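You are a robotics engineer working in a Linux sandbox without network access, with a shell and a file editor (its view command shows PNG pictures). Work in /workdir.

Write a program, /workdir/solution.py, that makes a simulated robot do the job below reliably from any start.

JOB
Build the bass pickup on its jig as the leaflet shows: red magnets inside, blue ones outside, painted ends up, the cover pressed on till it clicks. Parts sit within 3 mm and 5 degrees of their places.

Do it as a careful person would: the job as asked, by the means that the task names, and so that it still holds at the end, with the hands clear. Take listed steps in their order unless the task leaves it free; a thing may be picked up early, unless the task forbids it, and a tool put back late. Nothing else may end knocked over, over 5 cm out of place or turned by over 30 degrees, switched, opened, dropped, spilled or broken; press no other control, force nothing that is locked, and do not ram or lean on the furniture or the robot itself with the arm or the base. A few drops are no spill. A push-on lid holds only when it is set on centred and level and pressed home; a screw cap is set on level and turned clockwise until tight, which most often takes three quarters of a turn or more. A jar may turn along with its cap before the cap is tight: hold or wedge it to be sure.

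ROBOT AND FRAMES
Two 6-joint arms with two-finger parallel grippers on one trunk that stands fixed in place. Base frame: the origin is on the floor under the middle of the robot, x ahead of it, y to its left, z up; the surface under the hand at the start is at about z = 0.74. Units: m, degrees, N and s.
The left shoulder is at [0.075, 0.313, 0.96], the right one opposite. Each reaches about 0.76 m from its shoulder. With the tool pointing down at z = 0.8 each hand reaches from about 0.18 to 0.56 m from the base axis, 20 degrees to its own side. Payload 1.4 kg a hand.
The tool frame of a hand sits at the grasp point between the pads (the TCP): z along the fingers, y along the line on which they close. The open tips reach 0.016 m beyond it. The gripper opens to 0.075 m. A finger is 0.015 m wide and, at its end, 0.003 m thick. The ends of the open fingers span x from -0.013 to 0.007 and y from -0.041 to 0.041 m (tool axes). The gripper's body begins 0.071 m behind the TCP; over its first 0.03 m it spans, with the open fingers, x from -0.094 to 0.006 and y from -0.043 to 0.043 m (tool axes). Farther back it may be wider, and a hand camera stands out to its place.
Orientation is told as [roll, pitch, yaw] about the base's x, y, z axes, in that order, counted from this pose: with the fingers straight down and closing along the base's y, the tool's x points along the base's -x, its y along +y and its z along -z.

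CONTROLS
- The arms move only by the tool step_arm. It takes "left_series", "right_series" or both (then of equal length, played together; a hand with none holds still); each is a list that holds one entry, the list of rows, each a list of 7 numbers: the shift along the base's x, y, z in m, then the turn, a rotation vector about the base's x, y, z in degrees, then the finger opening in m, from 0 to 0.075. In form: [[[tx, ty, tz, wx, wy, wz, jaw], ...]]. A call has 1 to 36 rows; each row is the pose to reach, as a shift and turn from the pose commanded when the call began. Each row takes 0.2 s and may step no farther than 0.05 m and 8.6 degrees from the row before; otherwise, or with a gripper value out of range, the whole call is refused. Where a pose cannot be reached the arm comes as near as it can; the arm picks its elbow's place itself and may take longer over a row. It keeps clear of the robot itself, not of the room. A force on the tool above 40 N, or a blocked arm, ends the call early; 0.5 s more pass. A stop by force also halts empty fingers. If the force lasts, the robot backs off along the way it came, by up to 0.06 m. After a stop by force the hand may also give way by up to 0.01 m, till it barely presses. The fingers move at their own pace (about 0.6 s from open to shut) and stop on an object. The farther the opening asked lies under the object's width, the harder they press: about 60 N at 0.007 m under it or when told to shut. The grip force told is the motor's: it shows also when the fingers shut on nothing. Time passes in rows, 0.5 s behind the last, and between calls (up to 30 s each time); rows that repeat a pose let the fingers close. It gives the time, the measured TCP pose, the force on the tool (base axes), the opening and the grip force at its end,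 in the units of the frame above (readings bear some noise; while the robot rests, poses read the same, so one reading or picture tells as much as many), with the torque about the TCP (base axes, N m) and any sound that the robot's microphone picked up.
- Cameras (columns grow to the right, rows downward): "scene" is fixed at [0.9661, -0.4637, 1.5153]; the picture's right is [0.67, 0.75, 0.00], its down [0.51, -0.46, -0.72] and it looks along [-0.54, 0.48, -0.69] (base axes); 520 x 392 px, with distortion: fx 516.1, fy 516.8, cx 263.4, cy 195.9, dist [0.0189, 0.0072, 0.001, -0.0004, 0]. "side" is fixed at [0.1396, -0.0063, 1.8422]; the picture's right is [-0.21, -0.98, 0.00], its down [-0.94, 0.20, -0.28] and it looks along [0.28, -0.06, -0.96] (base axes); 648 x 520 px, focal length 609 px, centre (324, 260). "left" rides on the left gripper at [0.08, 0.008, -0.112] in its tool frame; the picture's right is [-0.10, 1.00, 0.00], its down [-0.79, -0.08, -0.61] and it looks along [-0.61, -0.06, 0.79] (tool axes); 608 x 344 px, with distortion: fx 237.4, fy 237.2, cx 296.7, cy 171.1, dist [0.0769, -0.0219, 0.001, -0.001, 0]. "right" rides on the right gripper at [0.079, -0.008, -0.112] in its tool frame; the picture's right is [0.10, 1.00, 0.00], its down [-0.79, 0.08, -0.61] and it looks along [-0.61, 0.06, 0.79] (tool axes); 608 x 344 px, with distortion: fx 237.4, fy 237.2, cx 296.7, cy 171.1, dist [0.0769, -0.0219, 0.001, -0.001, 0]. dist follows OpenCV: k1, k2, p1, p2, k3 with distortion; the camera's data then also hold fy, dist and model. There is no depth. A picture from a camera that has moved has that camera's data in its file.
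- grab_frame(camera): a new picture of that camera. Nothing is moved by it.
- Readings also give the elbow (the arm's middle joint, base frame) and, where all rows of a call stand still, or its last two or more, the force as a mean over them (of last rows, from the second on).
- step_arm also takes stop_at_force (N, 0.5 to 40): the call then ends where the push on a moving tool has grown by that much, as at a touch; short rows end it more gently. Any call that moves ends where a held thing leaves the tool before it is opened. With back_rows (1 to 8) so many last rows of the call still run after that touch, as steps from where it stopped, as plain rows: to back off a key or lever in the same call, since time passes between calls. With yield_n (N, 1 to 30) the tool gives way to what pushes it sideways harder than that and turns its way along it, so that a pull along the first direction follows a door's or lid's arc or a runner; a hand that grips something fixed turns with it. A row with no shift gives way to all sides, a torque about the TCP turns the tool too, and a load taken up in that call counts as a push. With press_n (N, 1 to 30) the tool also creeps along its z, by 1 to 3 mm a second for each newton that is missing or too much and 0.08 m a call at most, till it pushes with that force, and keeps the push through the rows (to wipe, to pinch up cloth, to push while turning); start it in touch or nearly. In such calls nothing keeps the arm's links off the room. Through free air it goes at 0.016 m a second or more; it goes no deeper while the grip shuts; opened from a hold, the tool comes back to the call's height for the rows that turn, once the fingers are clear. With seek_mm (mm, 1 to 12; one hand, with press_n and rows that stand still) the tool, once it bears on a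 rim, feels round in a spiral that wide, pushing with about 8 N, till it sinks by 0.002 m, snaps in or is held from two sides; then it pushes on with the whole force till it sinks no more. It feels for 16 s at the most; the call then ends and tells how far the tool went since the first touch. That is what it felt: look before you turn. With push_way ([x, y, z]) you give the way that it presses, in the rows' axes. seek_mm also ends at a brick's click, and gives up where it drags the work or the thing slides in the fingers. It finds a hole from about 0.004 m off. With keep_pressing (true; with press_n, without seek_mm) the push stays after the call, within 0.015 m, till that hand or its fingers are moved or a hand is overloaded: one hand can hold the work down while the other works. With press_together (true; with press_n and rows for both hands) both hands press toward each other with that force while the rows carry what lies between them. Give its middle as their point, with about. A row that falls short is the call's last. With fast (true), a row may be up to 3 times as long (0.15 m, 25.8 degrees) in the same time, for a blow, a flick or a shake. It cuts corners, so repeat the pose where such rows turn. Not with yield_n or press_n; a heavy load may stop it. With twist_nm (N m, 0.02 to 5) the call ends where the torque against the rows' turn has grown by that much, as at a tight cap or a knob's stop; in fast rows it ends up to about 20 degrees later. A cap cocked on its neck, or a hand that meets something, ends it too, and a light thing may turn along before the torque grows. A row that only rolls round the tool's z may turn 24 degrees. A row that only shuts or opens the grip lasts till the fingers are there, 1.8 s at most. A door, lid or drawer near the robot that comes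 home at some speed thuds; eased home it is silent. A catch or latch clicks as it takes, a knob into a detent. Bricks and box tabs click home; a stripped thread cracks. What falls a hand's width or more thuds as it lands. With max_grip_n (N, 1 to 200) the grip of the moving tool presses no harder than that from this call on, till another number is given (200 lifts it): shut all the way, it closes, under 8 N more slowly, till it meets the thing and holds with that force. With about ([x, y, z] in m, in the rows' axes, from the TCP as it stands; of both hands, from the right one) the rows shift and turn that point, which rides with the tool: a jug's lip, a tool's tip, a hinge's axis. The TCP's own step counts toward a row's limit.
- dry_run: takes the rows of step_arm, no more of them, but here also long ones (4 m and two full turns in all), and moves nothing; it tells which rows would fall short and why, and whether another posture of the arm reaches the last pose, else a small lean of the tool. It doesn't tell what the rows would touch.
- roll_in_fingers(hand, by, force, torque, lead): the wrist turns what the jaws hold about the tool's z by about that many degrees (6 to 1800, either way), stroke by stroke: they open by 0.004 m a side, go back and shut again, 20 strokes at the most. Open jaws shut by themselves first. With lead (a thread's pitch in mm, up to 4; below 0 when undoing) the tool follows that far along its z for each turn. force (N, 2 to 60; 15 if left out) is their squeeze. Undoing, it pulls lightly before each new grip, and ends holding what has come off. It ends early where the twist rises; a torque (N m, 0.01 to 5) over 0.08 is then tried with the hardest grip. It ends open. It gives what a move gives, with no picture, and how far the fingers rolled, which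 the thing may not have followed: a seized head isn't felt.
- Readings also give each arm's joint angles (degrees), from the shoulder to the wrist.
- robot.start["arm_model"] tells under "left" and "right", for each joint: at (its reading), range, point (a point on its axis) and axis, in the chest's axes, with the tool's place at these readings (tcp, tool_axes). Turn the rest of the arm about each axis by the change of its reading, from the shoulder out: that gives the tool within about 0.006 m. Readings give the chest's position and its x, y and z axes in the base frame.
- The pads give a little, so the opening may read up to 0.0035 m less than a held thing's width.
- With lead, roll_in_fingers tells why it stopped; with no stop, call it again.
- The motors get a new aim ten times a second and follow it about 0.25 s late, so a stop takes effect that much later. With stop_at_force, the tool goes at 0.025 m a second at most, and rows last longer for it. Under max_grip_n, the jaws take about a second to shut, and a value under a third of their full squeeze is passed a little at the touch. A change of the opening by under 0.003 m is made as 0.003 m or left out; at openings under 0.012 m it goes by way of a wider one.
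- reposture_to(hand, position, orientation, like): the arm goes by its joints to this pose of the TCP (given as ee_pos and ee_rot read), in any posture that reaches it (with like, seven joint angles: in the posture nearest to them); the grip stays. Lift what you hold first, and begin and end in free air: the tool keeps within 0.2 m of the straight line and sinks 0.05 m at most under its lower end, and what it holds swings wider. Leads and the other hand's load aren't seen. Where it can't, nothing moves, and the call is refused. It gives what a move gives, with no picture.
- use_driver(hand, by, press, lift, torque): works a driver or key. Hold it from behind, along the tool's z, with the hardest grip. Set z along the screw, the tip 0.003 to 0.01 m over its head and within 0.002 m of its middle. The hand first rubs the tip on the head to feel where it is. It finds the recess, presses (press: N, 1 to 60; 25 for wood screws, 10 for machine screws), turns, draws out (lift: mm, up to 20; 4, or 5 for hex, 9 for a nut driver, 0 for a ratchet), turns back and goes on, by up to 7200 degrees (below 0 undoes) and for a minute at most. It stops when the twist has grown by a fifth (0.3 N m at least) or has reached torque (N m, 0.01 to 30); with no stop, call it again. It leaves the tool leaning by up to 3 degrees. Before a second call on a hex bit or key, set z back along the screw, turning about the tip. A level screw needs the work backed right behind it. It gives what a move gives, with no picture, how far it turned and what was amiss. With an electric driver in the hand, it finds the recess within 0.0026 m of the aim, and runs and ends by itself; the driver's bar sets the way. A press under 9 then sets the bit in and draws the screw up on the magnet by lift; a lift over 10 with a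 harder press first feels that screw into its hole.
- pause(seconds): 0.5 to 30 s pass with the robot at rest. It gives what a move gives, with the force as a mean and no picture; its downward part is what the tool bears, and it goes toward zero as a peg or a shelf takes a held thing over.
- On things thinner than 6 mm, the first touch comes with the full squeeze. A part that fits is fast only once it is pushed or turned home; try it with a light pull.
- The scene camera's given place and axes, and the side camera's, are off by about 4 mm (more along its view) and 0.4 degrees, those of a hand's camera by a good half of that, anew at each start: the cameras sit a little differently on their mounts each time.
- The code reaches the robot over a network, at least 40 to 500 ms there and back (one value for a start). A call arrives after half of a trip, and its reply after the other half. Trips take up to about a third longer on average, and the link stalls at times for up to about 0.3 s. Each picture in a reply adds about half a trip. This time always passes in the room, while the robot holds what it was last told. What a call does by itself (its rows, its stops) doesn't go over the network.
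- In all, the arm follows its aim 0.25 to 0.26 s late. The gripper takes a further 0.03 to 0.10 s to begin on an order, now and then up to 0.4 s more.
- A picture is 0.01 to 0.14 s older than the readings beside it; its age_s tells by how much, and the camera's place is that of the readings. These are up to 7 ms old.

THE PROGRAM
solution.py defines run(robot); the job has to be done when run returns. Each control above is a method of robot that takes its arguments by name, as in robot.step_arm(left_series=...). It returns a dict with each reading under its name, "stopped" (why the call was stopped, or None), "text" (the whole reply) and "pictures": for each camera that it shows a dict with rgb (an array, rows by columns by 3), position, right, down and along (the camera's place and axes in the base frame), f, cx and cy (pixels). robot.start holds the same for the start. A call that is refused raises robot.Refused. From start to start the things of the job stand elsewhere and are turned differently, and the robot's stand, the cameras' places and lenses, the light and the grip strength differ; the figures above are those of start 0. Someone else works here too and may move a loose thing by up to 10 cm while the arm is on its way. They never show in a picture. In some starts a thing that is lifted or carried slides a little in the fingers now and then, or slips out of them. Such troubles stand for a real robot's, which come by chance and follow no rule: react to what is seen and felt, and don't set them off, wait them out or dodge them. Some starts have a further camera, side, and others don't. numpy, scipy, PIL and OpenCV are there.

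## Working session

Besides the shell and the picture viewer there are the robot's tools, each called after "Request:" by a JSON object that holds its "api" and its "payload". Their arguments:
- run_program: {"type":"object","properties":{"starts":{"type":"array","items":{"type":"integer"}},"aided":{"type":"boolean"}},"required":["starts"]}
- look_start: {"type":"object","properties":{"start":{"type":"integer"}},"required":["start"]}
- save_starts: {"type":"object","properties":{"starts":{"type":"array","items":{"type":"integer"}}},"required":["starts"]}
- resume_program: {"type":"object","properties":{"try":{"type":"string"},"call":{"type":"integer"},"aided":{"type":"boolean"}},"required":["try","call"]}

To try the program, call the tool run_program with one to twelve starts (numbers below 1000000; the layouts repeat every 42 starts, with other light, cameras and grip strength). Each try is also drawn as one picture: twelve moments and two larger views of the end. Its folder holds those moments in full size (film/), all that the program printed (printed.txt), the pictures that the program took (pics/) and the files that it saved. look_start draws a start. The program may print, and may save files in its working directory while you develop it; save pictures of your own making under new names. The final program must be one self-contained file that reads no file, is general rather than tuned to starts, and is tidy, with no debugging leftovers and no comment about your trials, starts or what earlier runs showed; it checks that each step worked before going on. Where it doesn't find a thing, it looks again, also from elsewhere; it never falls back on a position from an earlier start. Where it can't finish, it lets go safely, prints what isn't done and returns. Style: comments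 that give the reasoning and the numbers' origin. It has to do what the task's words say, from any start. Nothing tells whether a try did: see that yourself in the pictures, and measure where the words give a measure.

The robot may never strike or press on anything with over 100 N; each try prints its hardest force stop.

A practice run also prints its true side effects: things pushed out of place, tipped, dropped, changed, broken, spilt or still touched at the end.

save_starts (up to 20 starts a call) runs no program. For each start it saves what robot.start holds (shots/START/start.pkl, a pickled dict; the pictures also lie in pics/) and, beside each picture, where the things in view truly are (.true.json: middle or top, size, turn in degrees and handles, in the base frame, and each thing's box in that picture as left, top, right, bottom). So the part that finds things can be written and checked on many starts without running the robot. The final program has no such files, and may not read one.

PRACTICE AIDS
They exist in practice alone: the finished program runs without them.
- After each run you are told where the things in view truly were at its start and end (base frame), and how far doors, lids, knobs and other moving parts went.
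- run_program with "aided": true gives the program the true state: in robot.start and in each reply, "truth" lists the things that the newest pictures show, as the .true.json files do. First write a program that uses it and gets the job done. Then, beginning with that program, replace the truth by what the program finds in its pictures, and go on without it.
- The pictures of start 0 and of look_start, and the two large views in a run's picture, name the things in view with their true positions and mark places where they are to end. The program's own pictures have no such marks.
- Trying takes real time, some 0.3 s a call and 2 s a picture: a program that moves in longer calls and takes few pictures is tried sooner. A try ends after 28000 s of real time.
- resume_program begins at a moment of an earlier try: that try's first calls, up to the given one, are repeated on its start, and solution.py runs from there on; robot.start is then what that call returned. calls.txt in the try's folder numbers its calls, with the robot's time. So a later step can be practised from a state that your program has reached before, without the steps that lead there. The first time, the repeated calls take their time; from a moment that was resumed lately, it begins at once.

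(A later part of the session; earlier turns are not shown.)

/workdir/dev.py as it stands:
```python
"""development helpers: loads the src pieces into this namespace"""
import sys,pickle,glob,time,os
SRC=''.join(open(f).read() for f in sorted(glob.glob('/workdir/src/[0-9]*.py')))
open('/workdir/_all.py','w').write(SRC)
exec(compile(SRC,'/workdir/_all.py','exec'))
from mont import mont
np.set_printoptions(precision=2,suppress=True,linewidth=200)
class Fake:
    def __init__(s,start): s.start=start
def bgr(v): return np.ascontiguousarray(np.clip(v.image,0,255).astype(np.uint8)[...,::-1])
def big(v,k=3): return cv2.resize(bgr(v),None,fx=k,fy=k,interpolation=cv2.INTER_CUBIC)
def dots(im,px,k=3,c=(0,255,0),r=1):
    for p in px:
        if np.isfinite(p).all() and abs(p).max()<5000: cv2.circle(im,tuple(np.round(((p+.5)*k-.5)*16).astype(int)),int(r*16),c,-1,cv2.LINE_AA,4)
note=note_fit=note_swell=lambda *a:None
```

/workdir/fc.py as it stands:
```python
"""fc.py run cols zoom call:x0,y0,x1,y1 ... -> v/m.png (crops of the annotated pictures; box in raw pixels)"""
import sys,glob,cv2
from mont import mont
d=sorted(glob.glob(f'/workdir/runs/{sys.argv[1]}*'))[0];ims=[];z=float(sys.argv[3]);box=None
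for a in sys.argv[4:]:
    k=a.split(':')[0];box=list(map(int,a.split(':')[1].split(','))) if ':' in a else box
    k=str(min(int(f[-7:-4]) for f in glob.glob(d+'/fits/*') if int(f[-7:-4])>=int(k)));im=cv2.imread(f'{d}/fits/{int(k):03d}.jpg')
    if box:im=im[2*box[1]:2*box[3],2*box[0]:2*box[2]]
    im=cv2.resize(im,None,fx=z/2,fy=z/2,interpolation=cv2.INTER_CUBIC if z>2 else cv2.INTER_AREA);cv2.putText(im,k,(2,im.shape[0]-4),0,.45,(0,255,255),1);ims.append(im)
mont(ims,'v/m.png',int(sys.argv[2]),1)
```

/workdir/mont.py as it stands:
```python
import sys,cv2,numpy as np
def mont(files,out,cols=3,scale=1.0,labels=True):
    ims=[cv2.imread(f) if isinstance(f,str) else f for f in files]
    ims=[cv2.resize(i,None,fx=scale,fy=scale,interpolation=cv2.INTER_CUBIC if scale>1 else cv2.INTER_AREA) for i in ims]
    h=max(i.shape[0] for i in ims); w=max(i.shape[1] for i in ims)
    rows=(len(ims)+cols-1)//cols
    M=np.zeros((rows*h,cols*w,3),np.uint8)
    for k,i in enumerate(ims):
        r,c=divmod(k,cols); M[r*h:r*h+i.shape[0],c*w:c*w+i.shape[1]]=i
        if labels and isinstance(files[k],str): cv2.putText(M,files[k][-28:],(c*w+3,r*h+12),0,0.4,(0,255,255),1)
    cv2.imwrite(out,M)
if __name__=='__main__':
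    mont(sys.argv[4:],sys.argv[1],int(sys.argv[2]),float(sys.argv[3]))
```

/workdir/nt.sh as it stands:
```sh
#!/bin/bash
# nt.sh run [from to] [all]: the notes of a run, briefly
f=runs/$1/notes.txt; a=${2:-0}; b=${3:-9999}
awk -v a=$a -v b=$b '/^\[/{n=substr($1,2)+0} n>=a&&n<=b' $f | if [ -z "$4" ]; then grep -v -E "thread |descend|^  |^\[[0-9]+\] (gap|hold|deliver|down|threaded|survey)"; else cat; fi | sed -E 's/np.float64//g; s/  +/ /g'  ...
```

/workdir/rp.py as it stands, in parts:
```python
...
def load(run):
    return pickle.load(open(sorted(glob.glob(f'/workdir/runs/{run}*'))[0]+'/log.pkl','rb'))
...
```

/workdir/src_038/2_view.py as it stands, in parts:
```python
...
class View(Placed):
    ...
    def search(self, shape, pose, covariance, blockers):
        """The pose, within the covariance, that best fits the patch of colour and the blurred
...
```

```bash
cd /workdir && cat src/3*.py
```

```text
# ---------------------------------------------------------------- the arms

JOINTS = [0, 1, 3, 4, 5, 6]         # of the seven readings the third is no joint

# How far each joint trails its aim while it slides (friction over stiffness), as measured.
LAG = np.array([0.45, 1.35, 0.8, 0.7, 0.72, 0.65]) * DEG
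SHOULDER, WRIST = np.eye(6)[1], np.array([0, 0, 0, 1, 1, 1])
STIFFNESS = np.array([80, 80, 80, 10, 10, 10]) * 1000.0     # N mm per radian, from pushes on the table


class Offsets:
    """What is to be added to the readings of six joints."""

    def __init__(self, covariance):
        self.values, self.covariance = np.zeros(6), covariance

    def nudge(self, change):
        self.values = self.values + change


class Arm:
    """One arm: its kinematics, its camera, and moves that allow for the joints' friction."""

    def __init__(self, robot, name, belief):
        self.robot, self.name, self.belief, self.side = robot, name, belief, 1 if name == "left" else -1
        start = robot.start
        model, chest = start["arm_model"][name], np.eye(4)
        chest[:3, :3], chest[:3, 3] = np.transpose(start["chest axes"]), 1000 * np.array(start["chest position"])
        self.zero, self.limits = (np.array(model[key])[JOINTS] * DEG for key in ("at", "range"))
        self.points = apply(chest, 1000 * np.array(model["point"])[JOINTS])
        self.axes = np.array(model["axis"])[JOINTS] @ chest[:3, :3].T
        self.axes /= norm(self.axes, axis=1, keepdims=True)
        self.generators = np.zeros((6, 4, 4))
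        self.generators[:, :3, :3] = np.cross(np.eye(3), self.axes[:, None])
        self.generators[:, :3, 3] = np.cross(self.points, self.axes)
        self.rest = chest @ rigid(1000 * np.array(model["tcp"]), turn_of(np.transpose(model["tool_axes"])))

        # The readings are off by a few mm but by up to 6 degrees at the fingertips, as the task
        # says. Fixed joint offsets of that effect explain it, but for a share that goes with posture.
        working = np.array([10, 45, 70, 65, 90, 10]) * DEG
        per_twist = inv(self.rates(self.forward(working)[0], working))
        self.bias = Offsets(per_twist @ spread(4, 4, 4, 2.2, 2.8, 3) @ per_twist.T)
        self.sag = Offsets(np.eye(6) * (0.3 * DEG) ** 2)
        for offsets in (self.bias, self.sag):
            belief.add(offsets, offsets.covariance)
        self.snapped = False                # whether a snap has been heard
        self.take_reading(start)
        self.aim, self.last_seen = self.q.copy(), (self.q.copy(), 0.0)
        self.command, self.command_known = self.forward(self.q)[0], False
        self.lags = np.array([LAG, LAG])    # backward and forward
        self.opening, self.wood = 75.0, None
        self.load = self.hold = self.gripped = None     # the part in the hand; its pose on the tool now and at first
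        self.told_mounts, self.mount, self.mount_seen = [], None, False
        self.take_picture(start["pictures"][name])

    # -- kinematics

    def forward(self, q):
        """The tool's pose at joint angles q (... x 6), and each joint's axis and a point on it."""
        pose, axes, points = np.eye(4), [], []
        angles = (q - self.zero)[..., None, None]
        for j, generator in enumerate(self.generators):
            angle = angles[..., j, :, :]
            pose = pose @ (np.eye(4) + np.sin(angle) * generator + (1 - np.cos(angle)) * (generator @ generator))
            axes.append(pose[..., :3, :3] @ self.axes[j])
            points.append(point(pose, self.points[j]))
        return pose @ self.rest, np.stack(axes, -2), np.stack(points, -2)

    def inverse(self, poses, q=None):
        """Joint angles for the pose(s), regardless of limits, and how far they miss (mm).
        Without a first guess it starts from a bent arm that points at the pose. Steps are
        damped by the error itself, lest they fold the elbow over."""
        if q is None:
            reach = poses[..., :2, 3] - self.points[0, :2]
            swing = -np.arctan2(reach[..., 1], reach[..., 0])
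            roll = swing + np.arctan2(poses[..., 0, 1], poses[..., 1, 1])
            q = np.stack(np.broadcast_arrays(swing, 50 * DEG, 75 * DEG, 55 * DEG, 90 * DEG, roll), -1)
        for _ in range(25):
            pose, axes, points = self.forward(q)
            error = np.concatenate([(poses - pose)[..., :3, 3], 200 * turn_of(poses @ np.swapaxes(pose * [1, 1, 1, 0], -1, -2))], -1)
            if np.abs(error).max() < 0.01:
                break
            rates = np.concatenate([np.cross(axes, pose[..., None, :3, 3] - points), 200 * axes], -1)
            damping = (5 + 0.4 * (error ** 2).sum(-1))[..., None, None] * np.eye(6)
            q = q + np.linalg.solve(rates @ np.swapaxes(rates, -1, -2) + damping, rates @ error[..., None])[..., 0]
        return (q + np.pi) % (2 * np.pi) - np.pi, norm(error, axis=-1)

    def true(self, q=None):
        """The true joint angles at the readings q (by default the present ones)."""
        return (self.q if q is None else q) + self.bias.values + self.sag.values

    def pose(self, q=None):
        """Where the tool truly is when the joints read q."""
        return self.forward(self.true(q))[0]

    def rates(self, target, angles):
        """The twist of a pose that rides with the tool, per unit turn of each joint."""
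        _, axes, points = self.forward(angles)
        return np.hstack([np.cross(axes, target[:3, 3] - points) @ target[:3, :3], axes @ target[:3, :3]]).T

    def joints(self, poses, near=None):
        """The readings at which the tool is truly at the pose(s), and the room left to the
        nearest limit in degrees (below 0: out of reach). The elbow is straight at 14 degrees;
        within 12 degrees of that it no longer governs the reach, so that counts as its limit."""
        shift = self.bias.values + self.sag.values
        q, miss = self.inverse(poses, None if near is None else near + shift)
        q = q - shift
        low, high = q + np.minimum(shift, 0), q + np.maximum(shift, 0)      # of reading and true angle
        room = np.minimum(low - self.limits[:, 0], self.limits[:, 1] - high).min(-1)
        room = np.minimum(room, (low[..., 2] - 26 * DEG) / 2)
        return q, np.where(miss < 0.5, room / DEG, -99.0)

    def spheres(self, q, in_tool):
        """Spheres that ride with the tool, in the room, and the wrist's motor on either side."""
        pose, axes, _ = self.forward(self.true(q))
        motors = point(pose, (-44, 0, -166))[..., None, :] + np.array([[-65], [65]]) * axes[..., 4:5, :]
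        middles = np.concatenate([apply(pose, in_tool[:, :3]), motors], -2)
        return np.concatenate([middles, np.broadcast_to(np.r_[in_tool[:, 3], 36, 36][:, None], middles.shape[:-1] + (1,))], -1)

    # -- readings and pictures

    def call(self, control, **arguments):
        try:
            return getattr(self.robot, control)(**arguments)
        except self.robot.Refused as refusal:
            raise Trouble(f"{control} was refused: {refusal}") from None

    def take_reading(self, reply):
        self.reply = reply
        self.q = np.array(reply[self.name + "_joint angles"])[JOINTS] * DEG
        self.gap = 1000 * reply[self.name + "_finger_gap"]
        self.snapped |= bool(re.search("heard:.*(snap|click)", reply.get("text", "")))

    def take_picture(self, picture):
        """The camera's place, as told with a picture, shows whether a joint has slipped since the
        last reading. Its told place on the tool is the mean of all so far. It truly sits a few mm
        off that; its picture of the wide open fingers tells by how much."""
        axes = np.transpose([picture["right"], picture["down"], picture["along"]])
        camera = rigid(1000 * np.array(picture["position"]), turn_of(axes))
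        tool = self.forward(self.q)[0]
        self.told_mounts.append(to_twist(inv(tool) @ camera))
        told = from_twist(np.mean(self.told_mounts, 0))
        rates, doubt = self.rates(tool, self.q), spread(0.4, 0.4, 0.4, 0.03, 0.03, 0.03) / (0.15 * DEG) ** 2
        self.q = self.q + rates.T @ np.linalg.solve(rates @ rates.T + doubt, to_twist(inv(tool) @ camera @ inv(told)))
        if not self.mount_seen:
            fit = View(picture).fit(finger_shape(self.gap), inv(told), spread(2.5, 2.5, 2.5, 0.1, 0.1, 0.1))
            self.mount_seen = self.gap > 70 and fit.edges > 0.85
            self.mount = inv(fit.pose) if self.mount_seen else told

    def look(self):
        """Takes a picture. The share of the offsets that goes with posture and load fades as
        these change; the baseplate's weight about doubles it."""
        picture = self.call("grab_frame", camera=self.name)["pictures"][self.name]
        self.take_picture(picture)
        (q, weight), self.last_seen = self.last_seen, (self.q.copy(), self.weight)
        self.sag.covariance = np.eye(6) * ((0.3 + 0.13 * self.weight) * DEG) ** 2
        self.belief.fade(self.sag, np.exp(-0.015 - np.abs(self.q - q).max() / (40 * DEG) - abs(self.weight - weight) / 2))
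        view = View(picture, (self.mount, self.gap), self.wood)
        view.pose, self.wood = self.pose() @ self.mount, view.wood
        rates = self.rates(view.pose, self.true())
        self.belief.add(view, spread(0.05, 0.05, 0.05, 0.01, 0.01, 0.01), (self.bias, rates), (self.sag, rates))
        return view

    # -- moves

    def send(self, aims, **options):
        """Gives the joints these aims, one per row. Returns whether all rows ran."""
        chain = [self.aim]
        for aim in aims:            # a row may be 50 mm and 8.6 degrees long
            step = to_twist(inv(self.forward(chain[-1])[0]) @ self.forward(aim)[0])
            chain += list(np.linspace(chain[-1], aim, int(max(norm(step[:3]) / 45, norm(step[3:]) / (7.5 * DEG))) + 2)[1:])
        chain = np.array(chain[1:])
        while len(chain):           # a call has 36 rows at most, and its turns stay unambiguous
            poses = self.forward(chain[:36])[0]
            turns = turn_of(poses @ inv(self.command)) / DEG
            count = np.r_[norm(turns, axis=1) > 100, True].argmax()
            rows = np.c_[(poses - self.command)[:, :3, 3] / 1000, turns, np.full(len(poses), self.opening / 1000)]
            self.take_reading(self.call("step_arm", **{self.name + "_series": [rows[:count].tolist()]}, **options))
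            self.aim, self.command, chain = chain[count - 1], poses[count - 1], chain[count:]
            if self.reply["stopped"] or "out of reach" in self.reply["text"]:
                self.aim, self.command, self.command_known = self.q.copy(), self.forward(self.q)[0], False
                return False
        return True

    def follow(self, path, pace=30.0, free=True):
        """Goes along a path of readings at up to pace mm a row, easing in and out. Each joint's
        aim leads by its lag, so that the joint itself keeps to the path. The lags differ by a third
        between arms and postures, so they are learnt from moves that end in free air."""
        path = np.vstack([self.q, path])
        poses = self.forward(path)[0]
        steps = to_twist(inv(poses[:-1]) @ poses[1:])
        along = np.r_[0, np.cumsum(np.maximum(norm(steps[:, :3], axis=1), 250 * norm(steps[:, 3:], axis=1)) + 1e-6)]
        count = int(1.3 * along[-1] / pace) + 4
        speeds = np.minimum(np.minimum(np.arange(1, count + 1) / 2, np.arange(count, 0, -1) ** 2 / 16), 1)
        marks = np.r_[0, np.cumsum(speeds)] / speeds.sum() * along[-1]
        rows = np.transpose([np.interp(marks, along, joint) for joint in path.T])
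        aims, ways, runs = [], np.zeros(6), np.zeros(6)
        for row, step in zip(rows[1:], np.diff(rows, axis=0)):
            ways = np.where(np.abs(step) > 0.01 * DEG, np.sign(step), ways)
            runs = np.where(runs * ways > 0, runs, 0) + step
            aims.append(self.within_limits(row + self.bearing(row) + ways * self.lags[(ways > 0) * 1, range(6)]))
        done = self.send(aims + aims[-1:])
        if done and free:
            self.learn_lags(0.3 * np.array([-1 * (runs < -0.8 * DEG), runs > 0.8 * DEG]) * (rows[-1] - self.q))
        return done

    def learn_lags(self, changes):
        self.lags = np.clip(self.lags + changes, 0.3 * LAG, 2 * LAG)

    def lead(self, q, local, force):
        """How far the aims must lead the joints to exert a force at a point of the tool."""
        pose, axes, points = self.forward(self.true(q))
        return (np.cross(point(pose, local) - points, force) * axes).sum(1) / STIFFNESS

    @property
    def load_width(self):
        return self.load.shape.width_in(inv(self.hold))

    @property
    def weight(self):
        return WEIGHT[self.load.shape.colour] if self.load else 0.0

    def bearing(self, q):
        """The lead that bears the part in the hand; the robot bears its own weight by itself."""
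        return self.lead(q, self.hold[:3, 3], self.weight * UP) if self.load else np.zeros(6)

    def settle_command(self):
        """Rows count from the commanded pose, which isn't told. At the start and after a stop of
        either arm it is near the measured one; a move by the joints to there makes it exact."""
        if not self.command_known:
            self.aim, self.command, self.command_known = self.q.copy(), self.forward(self.q)[0], True
            angles = Rotation.from_matrix((self.command @ FINGERS_DOWN)[:3, :3]).as_euler("xyz", degrees=True)
            with suppress(Trouble):         # it is refused close to the robot's body
                self.take_reading(self.call("reposture_to", hand=self.name, position=(self.command[:3, 3] / 1000).tolist(),
                                            orientation=angles.tolist(), like=self.reply[self.name + "_joint angles"]))

    def within_limits(self, q):
        return np.clip(q, *(self.limits + [0.3 * DEG, -0.3 * DEG]).T)

    def within_reach(self, pose):
        """The pose, drawn toward the shoulder as far as it takes to reach it with ease, or else best."""
        poses = rigid(np.outer(np.linspace(0, 0.5, 26), (self.points[0] - pose[:3, 3]) * (1, 1, 0))) @ pose
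        return poses[np.minimum(self.joints(poses)[1], 7).argmax()]

    def line(self, start, end):
        """The readings along the straight line between two poses, without those that take a
        straight elbow, and as far as the limits allow."""
        turn, shift = turn_of(end @ inv(start)), (end - start)[:3, 3]
        shares = np.linspace(0, 1, int(norm(shift) / 12) + 3)[1:, None]
        poses = rigid(turn=shares * turn) @ start
        poses[:, :3, 3] = start[:3, 3] + shares * shift
        q, room = self.joints(poses)
        return self.within_limits(q[(room > -99) & (q[:, 2] > 20 * DEG)])

    def slide_to(self, pose, pace=12.0, free=True):
        return self.follow(np.vstack([self.q, self.line(self.pose(), pose)]), pace, free)

    def trim(self, change):
        """Turns wrist joints by less than they would jump if simply told to. Their aims swing
        about the goal, ever less, which leaves them within 0.15 degrees of it. The other joints
        are aimed at where they are, so they stick."""
        goal, moving = self.q + change, change != 0
        swings = np.r_[np.linspace(2.2, 1, 13) * (-1) ** np.arange(13), 0]
        leads = (self.lags[1] - self.lags[0]) / 2 + np.outer(swings, LAG)
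        done = self.send(self.within_limits(goal + self.bearing(goal) + leads * moving))
        self.learn_lags(0.5 * np.outer((-1, 1), (goal - self.q) * moving))
        return done

    def dip(self, angle):
        """Lowers the hand by the shoulder alone."""
        aims = self.q + self.bearing(self.q) + np.outer([0.5, 0.85, 1, 1], SHOULDER * angle) + SHOULDER * self.lags[1]
        return self.send(self.within_limits(aims))

    def pushing(self, q, local, force):
        """The aims with which a point of the tool presses down. The joints are so soft that a
        hard push takes a command far beyond the tool, and at 150 mm the arm counts as blocked.
        So the push slants as much as it takes to stay under that, up to what friction holds."""
        def aims(vector):
            return self.within_limits(q + self.lead(q, local, vector) + SHOULDER * self.lags[1])

        def beyond(vector):
            return (self.forward(aims(vector))[0] - self.forward(q)[0])[:3, 3]

        outward = -beyond(-force * UP) * (1, 1, 0)
        for slant in np.arange(0, 0.51, 0.025):
            vector = force * (slant * outward / norm(outward) - UP)
            if norm(beyond(vector)) < 138:
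                break
        note_swell(self, None, (slant, norm(beyond(vector))))
        return aims(vector)

    def push(self, local, force, change=np.zeros(6), wiggle=0.0):
        """Presses down with a point of the tool, on what it touches or nearly so. With wiggle the
        wrist's aims go round meanwhile. At 2 lags that only frees the joints to yield to a lead-in;
        from there the circles swell to so many lags, each worth 0.6 N, and shrink again."""
        aim, count = self.pushing(self.q + change, local, force), int(4 + 4 * wiggle) if wiggle else 1
        rounds, widths = np.arange(count) * np.pi / 2, 2 + (wiggle - 2) * np.sin(np.linspace(0, np.pi, count))
        circles = np.c_[np.zeros((count, 3)), widths * np.cos(rounds), widths * np.sin(rounds), 2 * np.cos(0.75 * rounds)]
        return self.send(self.within_limits(np.vstack([np.linspace(self.aim, aim, 4)[1:], aim + circles * LAG * (wiggle > 0), aim])))

    def ease(self):
        """Takes back any push."""
        return self.send(self.within_limits(np.linspace(self.aim, self.q + self.bearing(self.q), 5)[1:]))

    def grip(self, opening, **options):
        """Moves the fingers alone, with the joints at ease; the rows give them time."""
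        self.opening = float(np.clip(opening, 0, 75))
        return self.send([self.within_limits(self.q)] * 4, **options)

    def body(self):
        """Spheres that fill the hand and points on the part in it, in the tool's axes."""
        spheres = hand_spheres(max(self.gap, self.opening))
        if self.load is None:
            return spheres
        length, width, height = self.load.shape.size
        box = [(x, y, z) for x in np.linspace(-length / 2, length / 2, 9) for y in (-width / 2, 0, width / 2) for z in (0, height)]
        return np.vstack([spheres, np.c_[apply(self.hold, box), np.zeros(len(box))]])
```

```bash
cd /workdir && python fc.py 038_start5 4 2.2 398:220,130,380,290 404 406 408 410 415:200,100,400,300 2>&1; ls runs/038_start5/fits | sed -n '1,400p' | tr '\n' ' ' | cut -c1-900
```

```text
003.jpg 005.jpg 007.jpg 011.jpg 013.jpg 015.jpg 019.jpg 021.jpg 023.jpg 027.jpg 029.jpg 031.jpg 033.jpg 035.jpg 037.jpg 039.jpg 044.jpg 048.jpg 050.jpg 052.jpg 054.jpg 056.jpg 058.jpg 060.jpg 062.jpg 064.jpg 066.jpg 068.jpg 075.jpg 077.jpg 079.jpg 083.jpg 085.jpg 087.jpg 090.jpg 092.jpg 094.jpg 096.jpg 098.jpg 101.jpg 104.jpg 112.jpg 114.jpg 116.jpg 120.jpg 122.jpg 124.jpg 126.jpg 128.jpg 130.jpg 132.jpg 134.jpg 136.jpg 138.jpg 140.jpg 142.jpg 153.jpg 155.jpg 157.jpg 161.jpg 163.jpg 165.jpg 170.jpg 172.jpg 174.jpg 177.jpg 180.jpg 188.jpg 190.jpg 192.jpg 196.jpg 198.jpg 200.jpg 204.jpg 206.jpg 208.jpg 211.jpg 214.jpg 216.jpg 218.jpg 220.jpg 222.jpg 224.jpg 229.jpg 231.jpg 233.jpg 235.jpg 238.jpg 240.jpg 242.jpg 244.jpg 246.jpg 248.jpg 250.jpg 252.jpg 254.jpg 256.jpg 261.jpg 263.jpg 265.jpg 267.jpg 270.jpg 273.jpg 275.jpg 277.jpg 279.jpg 281.jpg 283.jpg 285.jpg 290.jpg 292.jpg 294.jpg 296.
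```

View /workdir/v/m.png

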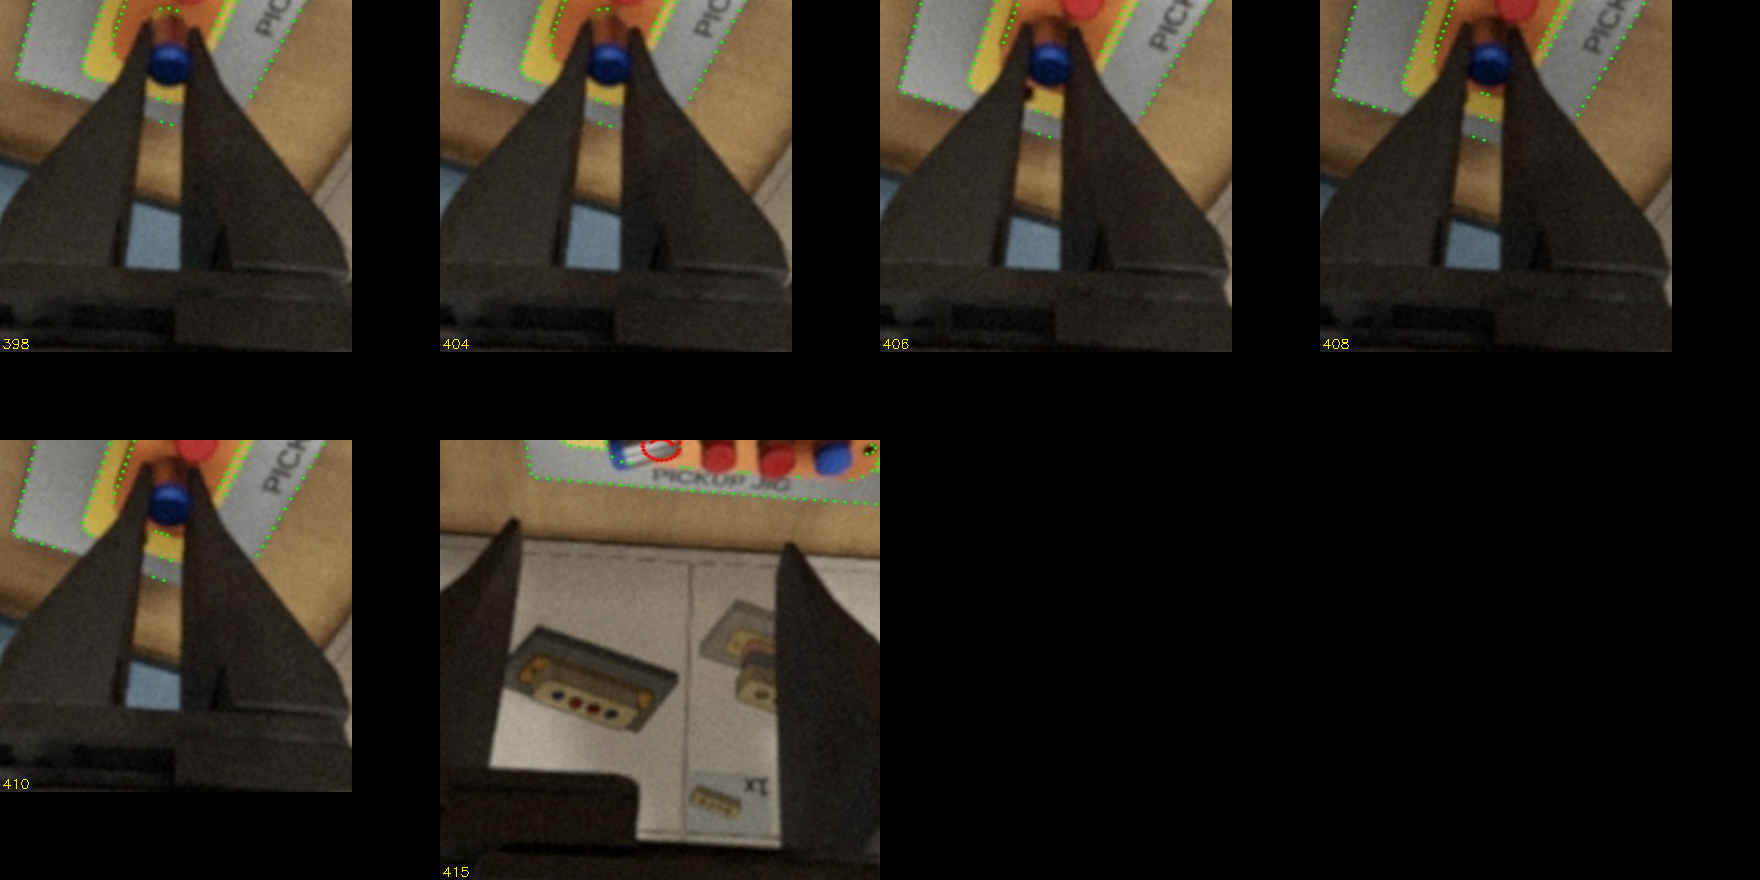

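```bash
cd /workdir && python fc.py 038_start5 4 5 391:255,105,345,195 394 398 402 404 406 408 410 2>&1; python - <<'E'
import pickle,numpy as np
L=pickle.load(open('runs/038_start5/log.pkl','rb'))
print(type(L),len(L))
for k in range(388,416):
    e=L[k]
    print(k, e[0] if isinstance(e,(tuple,list)) else e.keys())
    break
E
cat rp.py | head -30; cat devwrap.py
```

```text
<class 'list'> 918
388 step_arm
"""log helpers: load(run) -> list of (name, kwargs, reply)"""
from dev import *
def unpack(r):
    r=dict(r);r['pictures']={c:dict(p,rgb=cv2.imdecode(p['rgb'],1)) for c,p in r['pictures'].items()};return r
def load(run):
    return pickle.load(open(sorted(glob.glob(f'/workdir/runs/{run}*'))[0]+'/log.pkl','rb'))
def moves(run):
    """per step_arm call: index, arm, aims (rows), q before, q after, reply, kwargs"""
    L=load(run);r=Fake(unpack(L[0][2]));B=Belief();A={h:Arm(r,h,B) for h in('left','right')}
    for k,(n,kw,rep) in enumerate(L):
        if n=='reposture_to':
            a=A[kw['hand']];a.take_reading(rep)
            a.command=rigid(1000*np.array(kw['position']),Rotation.from_euler('xyz',kw['orientation'],degrees=True).as_rotvec())@FINGERS_DOWN
        if n!='step_arm':continue
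        h='left' if 'left_series' in kw else 'right';a=A[h];rows=np.array(kw[h+'_series'][0])
        P=rigid(turn=rows[:,3:6]*DEG)@a.command;P[:,:3,3]=a.command[:3,3]+rows[:,:3]*1000
        q0=a.q.copy();aims=a.inverse(P)[0];a.take_reading(rep);a.command=P[-1]
        if rep['stopped'] or 'out of reach' in rep['text']:a.command=a.forward(a.q)[0]
        yield k,a,aims,q0,a.q.copy(),rep,kw


# ================================================================ development wrapper
import pickle as _pickle, time as _time, traceback as _tb, os as _os
np.set_printoptions(precision=2, suppress=True, linewidth=170, floatmode="fixed")
_STATE = {"calls": 0, "log": [], "shots": 0}
DRAW = True


def note(*items):
    if items[0] == "slabs" and max([f[1] for f in items[2]], default=0) == 0:
        return
    out = []
    for i in items:
        if isinstance(i, np.ndarray) and i.shape == (6,) and not (items[-1] is i and items[0] == "thread"):
            i = i / [1, 1, 1, DEG, DEG, DEG]
        out.append(f"{i:.2f}" if isinstance(i, float) else str(i))
    print(f"[{_STATE['calls']}]", *out, flush=True, file=_STATE.get("out"))


def describe(r):
    T = r.tool
    return (f"{r.arm.name} c{r.cost:.1f} lean{np.arcsin(-r.grasp[0, 2] * np.sign(r.grasp[1, 1])) / DEG:.0f} x{point(r.grasp, FINGERTIP)[0]:.0f} "
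            f"z{point(r.grasp, FINGERTIP)[2]:.1f} yaw{np.arctan2(-T[0, 1], T[1, 1]) / DEG:.0f}" + ("" if r.seat.entry else f" ->rest {r.seat.pose[:2, 3].round()}"))


def _pack(reply):
    reply = dict(reply)
    reply["pictures"] = {c: dict(p, rgb=cv2.imencode(".png", p["rgb"])[1]) for c, p in (reply.get("pictures") or {}).items()}
    return reply


class _Logged:
    def __init__(self, robot):
        self.robot, self.start, self.Refused = robot, robot.start, robot.Refused
        _STATE["log"].append(("start", {}, _pack(robot.start)))

    def __getattr__(self, name):
        def call(**kw):
            reply = getattr(self.robot, name)(**kw)
            _STATE["calls"] += 1
            _STATE["log"].append((name, kw, _pack(reply)))
            if reply.get("stopped") or any(w in reply["text"] for w in ("click", "thud", "crack", "sound", "heard", "out of reach")):
                note("!!", reply.get("stopped"), "|", [l[:200] for l in reply["text"].split("\n") if not l.startswith(("left_", "right_", "chest", "t:", "stopped")) and "joints allow" not in l])
            return reply
        return call


_fit, _polish = View.fit, View.polish


def _logged_fit(self, shape, expected, covariance, blockers=()):
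    fit = _fit(self, shape, expected, covariance, blockers)
    fit.swell = getattr(self, "swell", 0)
    self.__dict__.setdefault("fits", []).append((shape, fit, blockers))
    return fit


View.fit = _logged_fit


def note_swell(view, shape, swell):
    view.swell = swell


def note_fit(view, shape, fit):
    view.__dict__.setdefault("fits", []).append((shape, fit, ()))


_look = Arm.look


def _draw(view):
    k = 2
    im = cv2.resize(np.ascontiguousarray(np.clip(view.image, 0, 255).astype(np.uint8)[..., ::-1]), None, fx=k, fy=k, interpolation=cv2.INTER_CUBIC)
    row = 0
    for shape, fit, blockers in getattr(view, "fits", [])[-12:]:
        if fit.seen > 0:
            c = (0, 255, 0) if fit.good else (0, 0, 255)
            for p in view.outline(shape, fit.pose, blockers)[1]:
                cv2.circle(im, tuple(np.round(((p + .5) * k - .5) * 16).astype(int)), 14, c, -1, cv2.LINE_AA, 4)
            row += 1
            cv2.putText(im, f"{shape.colour} e{fit.edges:.2f} c{fit.colour:.2f} s{fit.seen:.2f} z{fit.surprise:.0f}", (4, 18 * row), 0, 0.55, c, 1, cv2.LINE_AA)
    _os.makedirs("fits", exist_ok=True)
    cv2.imwrite(f"fits/{view.call:03d}.jpg", im, [cv2.IMWRITE_JPEG_QUALITY, 88])


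def _logged_look(self):
    if DRAW and _STATE.get("view") is not None:
        _draw(_STATE["view"])
    view = _look(self)
    view.call, _STATE["view"] = _STATE["calls"], view
    return view


Arm.look = _logged_look
_run = run


def run(robot):
    t0 = _time.process_time()
    _out = open("notes.txt", "w") if not _STATE.get("replay") else None
    _STATE["out"] = _out
    try:
        _run(_Logged(robot))
    except Exception:
        print(_tb.format_exc()[-400:])
    finally:
        if DRAW and _STATE.get("view") is not None:
            _draw(_STATE["view"])
        if not _STATE.get("replay"):
            _pickle.dump(_STATE["log"], open("log.pkl", "wb"))
        print(f"cpu {_time.process_time() - t0:.0f} s, calls {_STATE['calls']}, t {_STATE['log'][-1][2].get('t')}")


def _keep_surveys(g, folder):
    """saves what each round of a survey starts from"""
    find, survey, st = g["Bench"].find_slabs, g["Builder"].survey, {}
    def things(b): return [b.jig] + b.boards + b.plates + b.magnets
    def _survey(self):
        st["first"] = None
        survey(self)
    def _find(self, views):
        if st["first"] is None:
            st["first"] = [(t.pose, t.former, t.shape.kind) for t in things(self)]
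        find(self, views)
        _os.makedirs(folder, exist_ok=True)
        _pickle.dump(dict(views=[dict(call=v.call, pose=v.pose, clear=np.packbits(v.clear > 0), wood=v.wood) for v in views], things=st["first"],
                          leaflet=self.leaflet and (self.leaflet.pose, self.leaflet.shape.size)), open(f"{folder}/{g['_STATE']['calls']:04d}.pkl", "wb"))
    g["Bench"].find_slabs, g["Builder"].survey = _find, _survey


if __name__ != "sol":
    _keep_surveys(globals(), "surveys")
```

View /workdir/v/m.png

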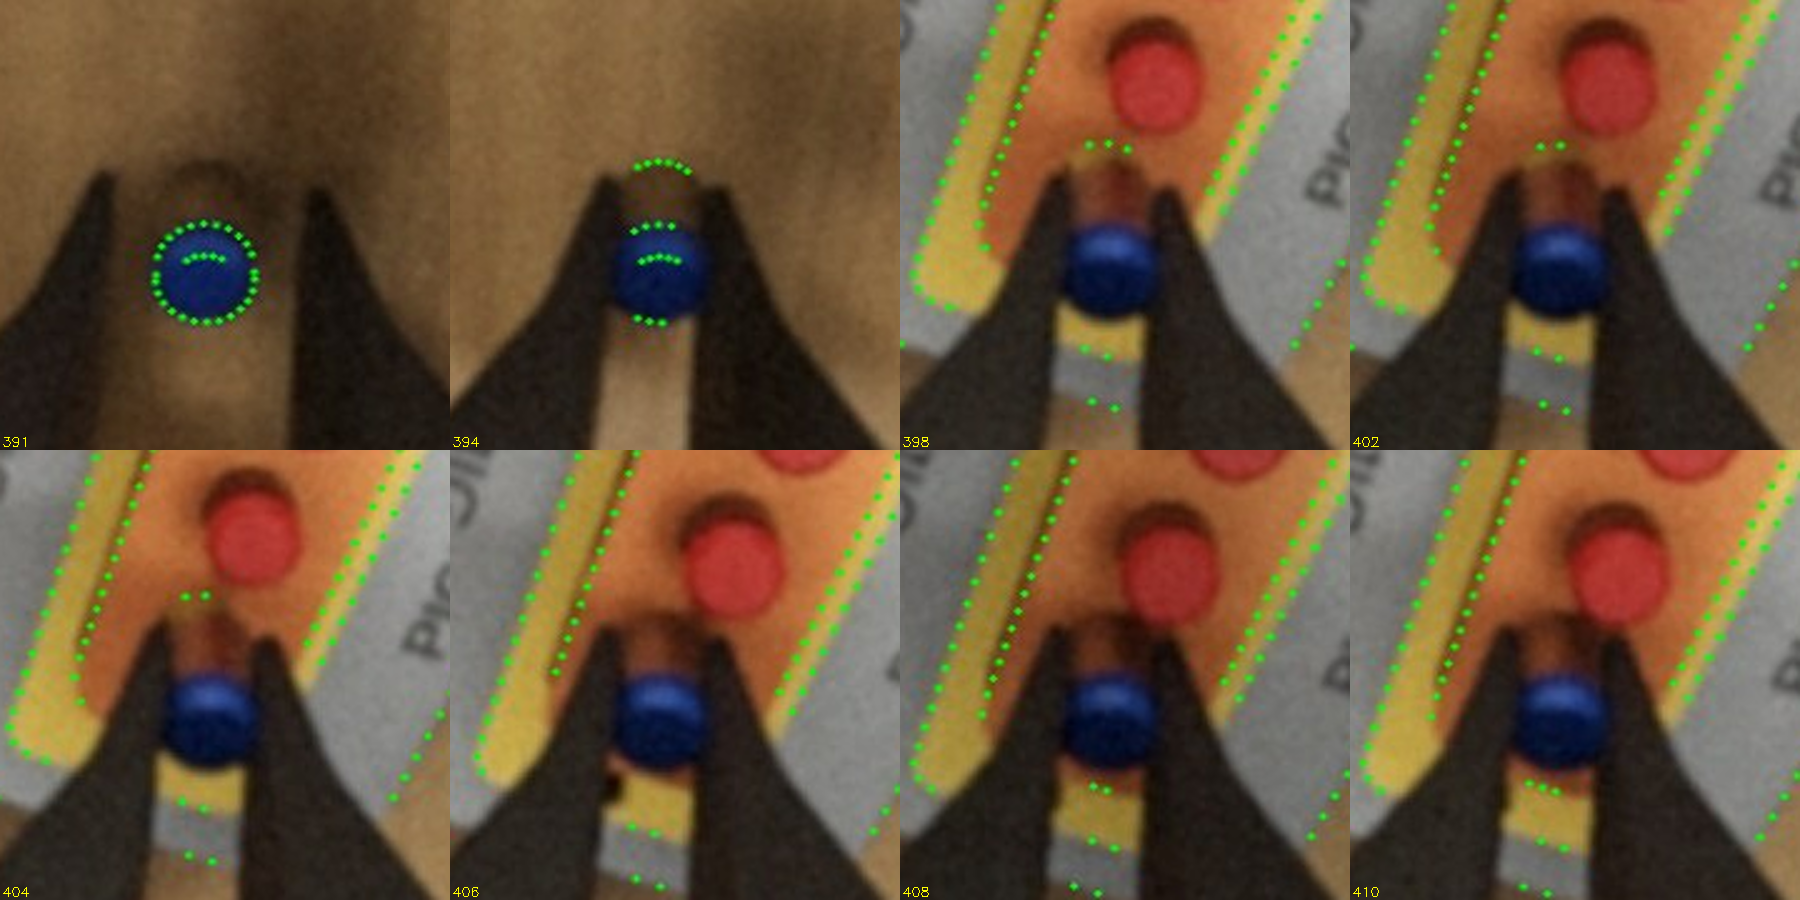

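```bash
cd /workdir && cat replay.py; python - <<'E'
import glob,re,numpy as np
res=[]
for f in sorted(glob.glob('runs/03[0-8]*/notes.txt')):
    L=open(f).read().split('\n');part=None;downs=[];rest=False
    for l in L:
        m=re.match(r'\[(\d+)\] route (\w+ ?\w*?) (left|right)',l)
        if m: part=m.group(2);downs=[]
        m=re.match(r'\[(\d+)\] down (-?[\d.]+) (-?[\d.]+) ',l)
        if m and part and 'magnet' in part: downs.append(float(m.group(3)))
        m=re.match(r'\[(\d+)\] thread \[\s*(-?[\d.]+)\s+(-?[\d.]+)\s+(-?[\d.]+)',l)
        if m: lastthread=float(m.group(4))
        if part and 'magnet' in part and (re.search(r'\] left \w+ magnet -?\d',l) or 'TROUBLE' in l) and downs is not None:
            res.append((f.split('/')[1],l[:60],downs,lastthread));downs=None;part=None
fin=np.array([r[2][-1] if r[2] else r[3]+14 for r in res])
print(len(fin),np.histogram(fin,np.arange(0,16))[0])
for r in res:
    if r[2] and (r[2][-1]>7 or len(r[2])>1):print(r)
E
```

```text
"""replay(run): runs the run's own solution.py (or the present src) against its log, keeping all views"""
import sys,glob,pickle,os,cv2
def replay(run,current=False,upto=10**9,quiet=True,hook=None,keep=()):
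    d=sorted(glob.glob(f'/workdir/runs/{run}*'))[0];L=pickle.load(open(d+'/log.pkl','rb'));g={'__name__':'sol'}
    src=''.join(open(f).read() for f in sorted(glob.glob('/workdir/src/[0-9]*.py'))+['/workdir/devwrap.py']) if current else open(d+'/solution.py').read()
    exec(compile(src,'sol','exec'),g);g['DRAW']=False;g['_STATE']['replay']=True
    if quiet:g['print']=lambda *a,**k:None
    def unpack(r):
        r=dict(r);r['pictures']={c:dict(p,rgb=cv2.imdecode(p['rgb'],1)) for c,p in r['pictures'].items()};return r
    class End(BaseException):pass
    class R:
        start=unpack(L[0][2]);k=0;Refused=type('Refused',(Exception,),{})
        def __getattr__(s,n):
            def call(**kw):
                R.k+=1
                if R.k>=len(L) or R.k>upto or L[R.k][0]!=n:raise End()
                return unpack(L[R.k][2])
            return call
    V={};ol=g['Arm'].look
    def look(self):
        v=ol(self);v.arm=self
        if R.k in keep:V[R.k]=v
        return v
    g['Arm'].look=look
    oi=g['Builder'].__init__
    def init(self,r):g['builder']=self;oi(self,r)
    g['Builder'].__init__=init
    if hook:hook(g)
    try:g['run'](R())
    except End:pass
    g['V']=V;g['L']=L;g['k']=R.k
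    return g
279 [17 23 46 40 49 27 12  5  6 20 21  2  1  0  0]
('030_start104', '[317] left blue magnet 0.24 -0.61 0.68', [9.91, 2.95], -4.53)
('030_start64', '[267] left blue magnet 0.19 -0.53 0.16', [8.63, 3.99], -4.71)
('030_start64', '[297] left blue magnet 0.26 0.30 0.40', [7.27], -4.57)
('030_start73', '[246] left blue magnet 0.34 -0.62 0.26', [8.85, 4.13], -4.47)
('031_start26', '[127] left red magnet 0.33 0.01 0.74', [8.08, -0.86], -3.25)
('031_start26', '[153] left red magnet 0.25 -0.58 0.62', [8.31, 0.95], -4.18)
('031_start27', '[217] left red magnet 0.32 -0.38 0.47', [7.76, 0.18], -3.42)
('032_start28', '[121] left red magnet 0.43 -1.37 0.31', [10.4, 10.14, 10.24, -1.69], -3.87)
('032_start32', '[285] left red magnet 0.32 -1.58 0.04', [11.37, 12.12], -11.16)
('032_start32', '[407] TROUBLE the red magnet does not go down', [11.95, 11.21, 12.1, 11.21, 11.14, 11.46, 11.73, 11.09, 11.08, 11.0, 10.77, 10.83, 10.91, 10.91], -2.6)
('032_start32', '[503] left red magnet 0.51 -0.33 0.40', [10.94, 10.38, 6.05], -2.69)
('032_start40', '[392] TROUBLE the blue magnet does not go down', [10.07, 9.61, 9.75, 9.45, 9.83, 9.57, 9.63, 9.25, 9.52, 9.54, 9.56, 9.26, 9.43, 9.16], -4.55)
('032_start40', '[447] TROUBLE the blue magnet is not where it should be', [8.3, 8.15], -3.49)
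('032_start40', '[565] left blue magnet 0.68 -0.47 0.45', [11.24, 11.03, 11.14, 10.88, 10.05, 1.75], -3.88)
('034_start47', '[321] left blue magnet 0.19 -1.14 0.43', [10.11, 10.2, 9.32, 3.97], -4.23)
('035_start44', '[406] left red magnet 0.24 -0.28 0.67', [9.19, 9.2, 1.97], -5.33)
('035_start47', '[857] left blue magnet 0.14 -0.27 0.37', [11.65, 11.5, 11.47, 11.29, 4.61], -3.08)
('035_start58', '[688] left red magnet 0.16 -0.77 0.30', [11.01, 10.86, 10.88, 10.78, 4.26], -3.26)
('035_start58', '[1106] left blue magnet 0.41 -0.40 0.34', [10.42, 10.51, 3.72], -3.97)
('037_start131', '[275] left blue magnet 0.17 0.13 0.67', [10.92, 11.03, 10.81, 10.91, 10.67, 10.84, 10.7, 10.73, 3.82], -3.42)
('038_start20', '[403] left blue magnet 0.35 -1.11 0.25', [10.38, 10.18, 6.0], -3.59)
('038_start20', '[467] left red magnet 0.03 -0.49 0.83', [7.48, 1.53], -6.55)
('038_start5', '[415] TROUBLE the blue magnet is not where it should be', [8.95, 8.85], -4.99)
```

```bash
cd /workdir && python - <<'E'
import glob,re,numpy as np
res=[]
for f in sorted(glob.glob('runs/03[0-8]*/notes.txt')):
    L=open(f).read().split('\n');part=None;downs=[];src=None
    for l in L:
        m=re.match(r'\[(\d+)\] route (\w+ ?\w*?) (left|right) c\S+ lean(\S+)',l)
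        if m: part=m.group(2);downs=[];lean=m.group(4);miss=0
        if 'missed' in l: miss+=1
        m=re.match(r'\[(\d+)\] down (-?[\d.]+) (-?[\d.]+) ',l)
        if m and part and 'magnet' in part: downs.append((float(m.group(2)),float(m.group(3))))
        if part and 'magnet' in part and (re.search(r'\] left \w+ magnet -?\d',l) or 'TROUBLE' in l) and downs is not None:
            res.append((f.split('/')[1],l[:40],lean,miss,downs));downs=None;part=None
b=np.array([r[4][-1][0] for r in res if len(r[4])==1])
print(np.histogram(b,np.arange(0,4.1,.25))[0])
for r in res:
    if len(r[4])>1:print(r[:4],r[4][:2],r[4][-1])
E
./nt.sh 032_start40 300 345 a | cut -c1-150
```

```text
[10 39 42 18 12  4  0  1  0  0  0  0  0  0  0  0]
('030_start104', '[317] left blue magnet 0.24 -0.61 0.68', '36', 0) [(1.36, 9.91), (1.19, 2.95)] (1.19, 2.95)
('030_start64', '[267] left blue magnet 0.19 -0.53 0.16', '16', 0) [(0.84, 8.63), (2.45, 3.99)] (2.45, 3.99)
('030_start73', '[246] left blue magnet 0.34 -0.62 0.26', '20', 0) [(0.42, 8.85), (1.46, 4.13)] (1.46, 4.13)
('031_start26', '[127] left red magnet 0.33 0.01 0.74', '4', 0) [(0.78, 8.08), (1.25, -0.86)] (1.25, -0.86)
('031_start26', '[153] left red magnet 0.25 -0.58 0.62', '8', 0) [(0.44, 8.31), (1.41, 0.95)] (1.41, 0.95)
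('031_start27', '[217] left red magnet 0.32 -0.38 0.47', '4', 0) [(1.02, 7.76), (1.83, 0.18)] (1.83, 0.18)
('032_start28', '[121] left red magnet 0.43 -1.37 0.31', '4', 0) [(0.39, 10.4), (0.34, 10.14)] (2.52, -1.69)
('032_start32', '[285] left red magnet 0.32 -1.58 0.04', '4', 0) [(1.46, 11.37), (3.24, 12.12)] (3.24, 12.12)
('032_start32', '[407] TROUBLE the red magnet does not go', '4', 0) [(0.8, 11.95), (1.07, 11.21)] (0.96, 10.91)
('032_start32', '[503] left red magnet 0.51 -0.33 0.40', '4', 0) [(1.11, 10.94), (1.11, 10.38)] (0.85, 6.05)
('032_start40', '[392] TROUBLE the blue magnet does not g', '4', 0) [(2.18, 10.07), (2.06, 9.61)] (0.54, 9.16)
('032_start40', '[447] TROUBLE the blue magnet is not whe', '12', 0) [(1.39, 8.3), (1.47, 8.15)] (1.47, 8.15)
('032_start40', '[565] left blue magnet 0.68 -0.47 0.45', '-0', 0) [(1.36, 11.24), (1.37, 11.03)] (2.65, 1.75)
('034_start47', '[321] left blue magnet 0.19 -1.14 0.43', '16', 0) [(1.93, 10.11), (1.89, 10.2)] (1.35, 3.97)
('035_start44', '[406] left red magnet 0.24 -0.28 0.67', '36', 0) [(3.74, 9.19), (4.27, 9.2)] (0.87, 1.97)
('035_start47', '[857] left blue magnet 0.14 -0.27 0.37', '4', 0) [(1.56, 11.65), (1.51, 11.5)] (0.81, 4.61)
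('035_start58', '[688] left red magnet 0.16 -0.77 0.30', '4', 0) [(0.61, 11.01), (0.71, 10.86)] (1.37, 4.26)
('035_start58', '[1106] left blue magnet 0.41 -0.40 0.34', '20', 0) [(1.04, 10.42), (1.06, 10.51)] (0.27, 3.72)
('037_start131', '[275] left blue magnet 0.17 0.13 0.67', '4', 0) [(1.49, 10.92), (1.47, 11.03)] (1.57, 3.82)
('038_start20', '[403] left blue magnet 0.35 -1.11 0.25', '36', 0) [(2.09, 10.38), (1.8, 10.18)] (0.58, 6.0)
('038_start20', '[467] left red magnet 0.03 -0.49 0.83', '-32', 0) [(0.06, 7.48), (1.37, 1.53)] (1.37, 1.53)
('038_start5', '[415] TROUBLE the blue magnet is not whe', '4', 0) [(1.5, 8.95), (1.55, 8.85)] (1.55, 8.85)
[300] deliver 0.00 5.50 0.00
[304] thread [-0.24 -1.92 8.84 -0.45 0.13 -0.29] [ 0.00 1.11 0.00 -0.32 -0.00 0.00]
[306] thread [-0.34 -3.07 9.00 -0.71 0.07 -0.28] [ 0.00 1.13 0.00 -0.09 0.00 0.00]
[308] thread [ 0.12 1.66 -4.20 0.85 -0.03 -0.26] [ 0.00 0.00 0.00 -0.36 0.01 0.00]
[308] threaded
[310] down 0.39 9.75 0.00
[312] down 0.33 9.45 0.00
[313] deliver 0.00 5.50 0.00
[317] thread [-0.25 -2.14 8.10 -0.30 0.02 0.04] [ 0.00 1.02 0.00 -0.21 -0.00 0.00]
[319] thread [-0.32 -2.00 7.92 -0.33 -0.05 0.06] [ 0.00 1.00 0.00 -0.22 0.03 0.00]
[321] thread [-0.26 -2.31 7.81 -0.39 -0.07 0.06] [ 0.00 0.99 0.00 -0.15 0.00 0.00]
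[323] thread [-0.28 -3.02 7.83 -0.52 -0.08 0.05] [ 0.00 0.99 0.00 -0.00 -0.01 0.00]
[325] thread [ 0.11 1.44 -4.34 0.91 -0.21 0.06] [ 0.00 0.00 0.00 -0.31 0.01 0.00]
[325] threaded
[327] down 1.42 9.83 0.00
[329] down 1.47 9.57 0.00
[330] deliver 0.00 5.50 0.00
[334] thread [ 0.82 -1.47 6.57 -0.37 -0.01 0.03] [ 0.00 0.88 0.00 -0.28 -0.30 0.00]
[336] thread [-0.31 -3.75 6.89 -0.90 0.25 -0.04] [ 0.00 0.88 0.00 0.21 -0.03 0.00]
[338] thread [-0.25 -2.10 5.92 -0.56 0.25 -0.03] [ 0.00 0.76 0.00 -0.06 -0.01 0.00]
[340] thread [ 0.09 1.62 -4.45 0.65 0.22 -0.02] [ 0.00 0.00 0.00 -0.35 0.02 0.00]
[340] threaded
[342] down 1.74 9.63 0.00
[344] down 1.65 9.25 0.00
[345] deliver 0.00 5.50 0.00
```

```bash
cd /workdir && for a in "032_start40 280 301" "032_start32 300 330" "037_start131 180 205" "034_start47 270 295" "035_start47 800 830"; do echo == $a; ./nt.sh $a a | grep -v thread | cut -c1-130; done
```

```text
== 032_start40 280 301
[281] hold [-0.08 -0.22 0.13 0.05 -0.17 -0.00]
[281] deliver 0.00 5.50 0.00
[297] down 2.18 10.07 0.01
[299] down 2.06 9.61 0.01
[300] deliver 0.00 5.50 0.00
== 032_start32 300 330
[310] down 0.80 11.95 0.01
[312] down 1.07 11.21 0.01
[313] deliver 0.00 5.50 0.00
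[329] down 0.99 12.10 0.01
== 037_start131 180 205
[183] down [332.36 -61.17 755.14] 76.09
[189] left blue magnet [326.35 -55.10 740.26]
[189] route blue magnet right c0.0 lean4 x-0 z12.5 yaw0
[195] descend blue magnet [ 0.45 0.96 -0.61] 0.95
[196] gap 10.50
[198] hold [-0.32 0.35 0.04 -0.02 0.49 0.00]
[198] deliver 0.00 5.50 0.00
== 034_start47 270 295
[272] left blue magnet [327.08 -66.18 737.96]
[272] route blue magnet left c1.6 lean16 x-1 z12.7 yaw15
[280] descend blue magnet [-0.91 0.47 -0.68] 0.70
[281] gap 10.60
[283] hold [ 0.37 -0.21 -0.02 0.01 1.04 0.00]
[283] deliver 0.58 5.50 0.00
== 035_start47 800 830
[803] left blue magnet [327.31 -63.05 740.01]
[803] route blue magnet right c0.0 lean4 x-0 z12.5 yaw0
[809] descend blue magnet [ 0.63 -0.34 -1.30] -0.35
[810] gap 10.60
[812] hold [ 0.20 0.17 0.20 0.21 -0.22 0.00]
[812] deliver 0.00 5.50 0.00
[824] down 1.56 11.65 0.00
[826] down 1.51 11.50 0.00
[827] deliver 0.00 5.50 0.00
```

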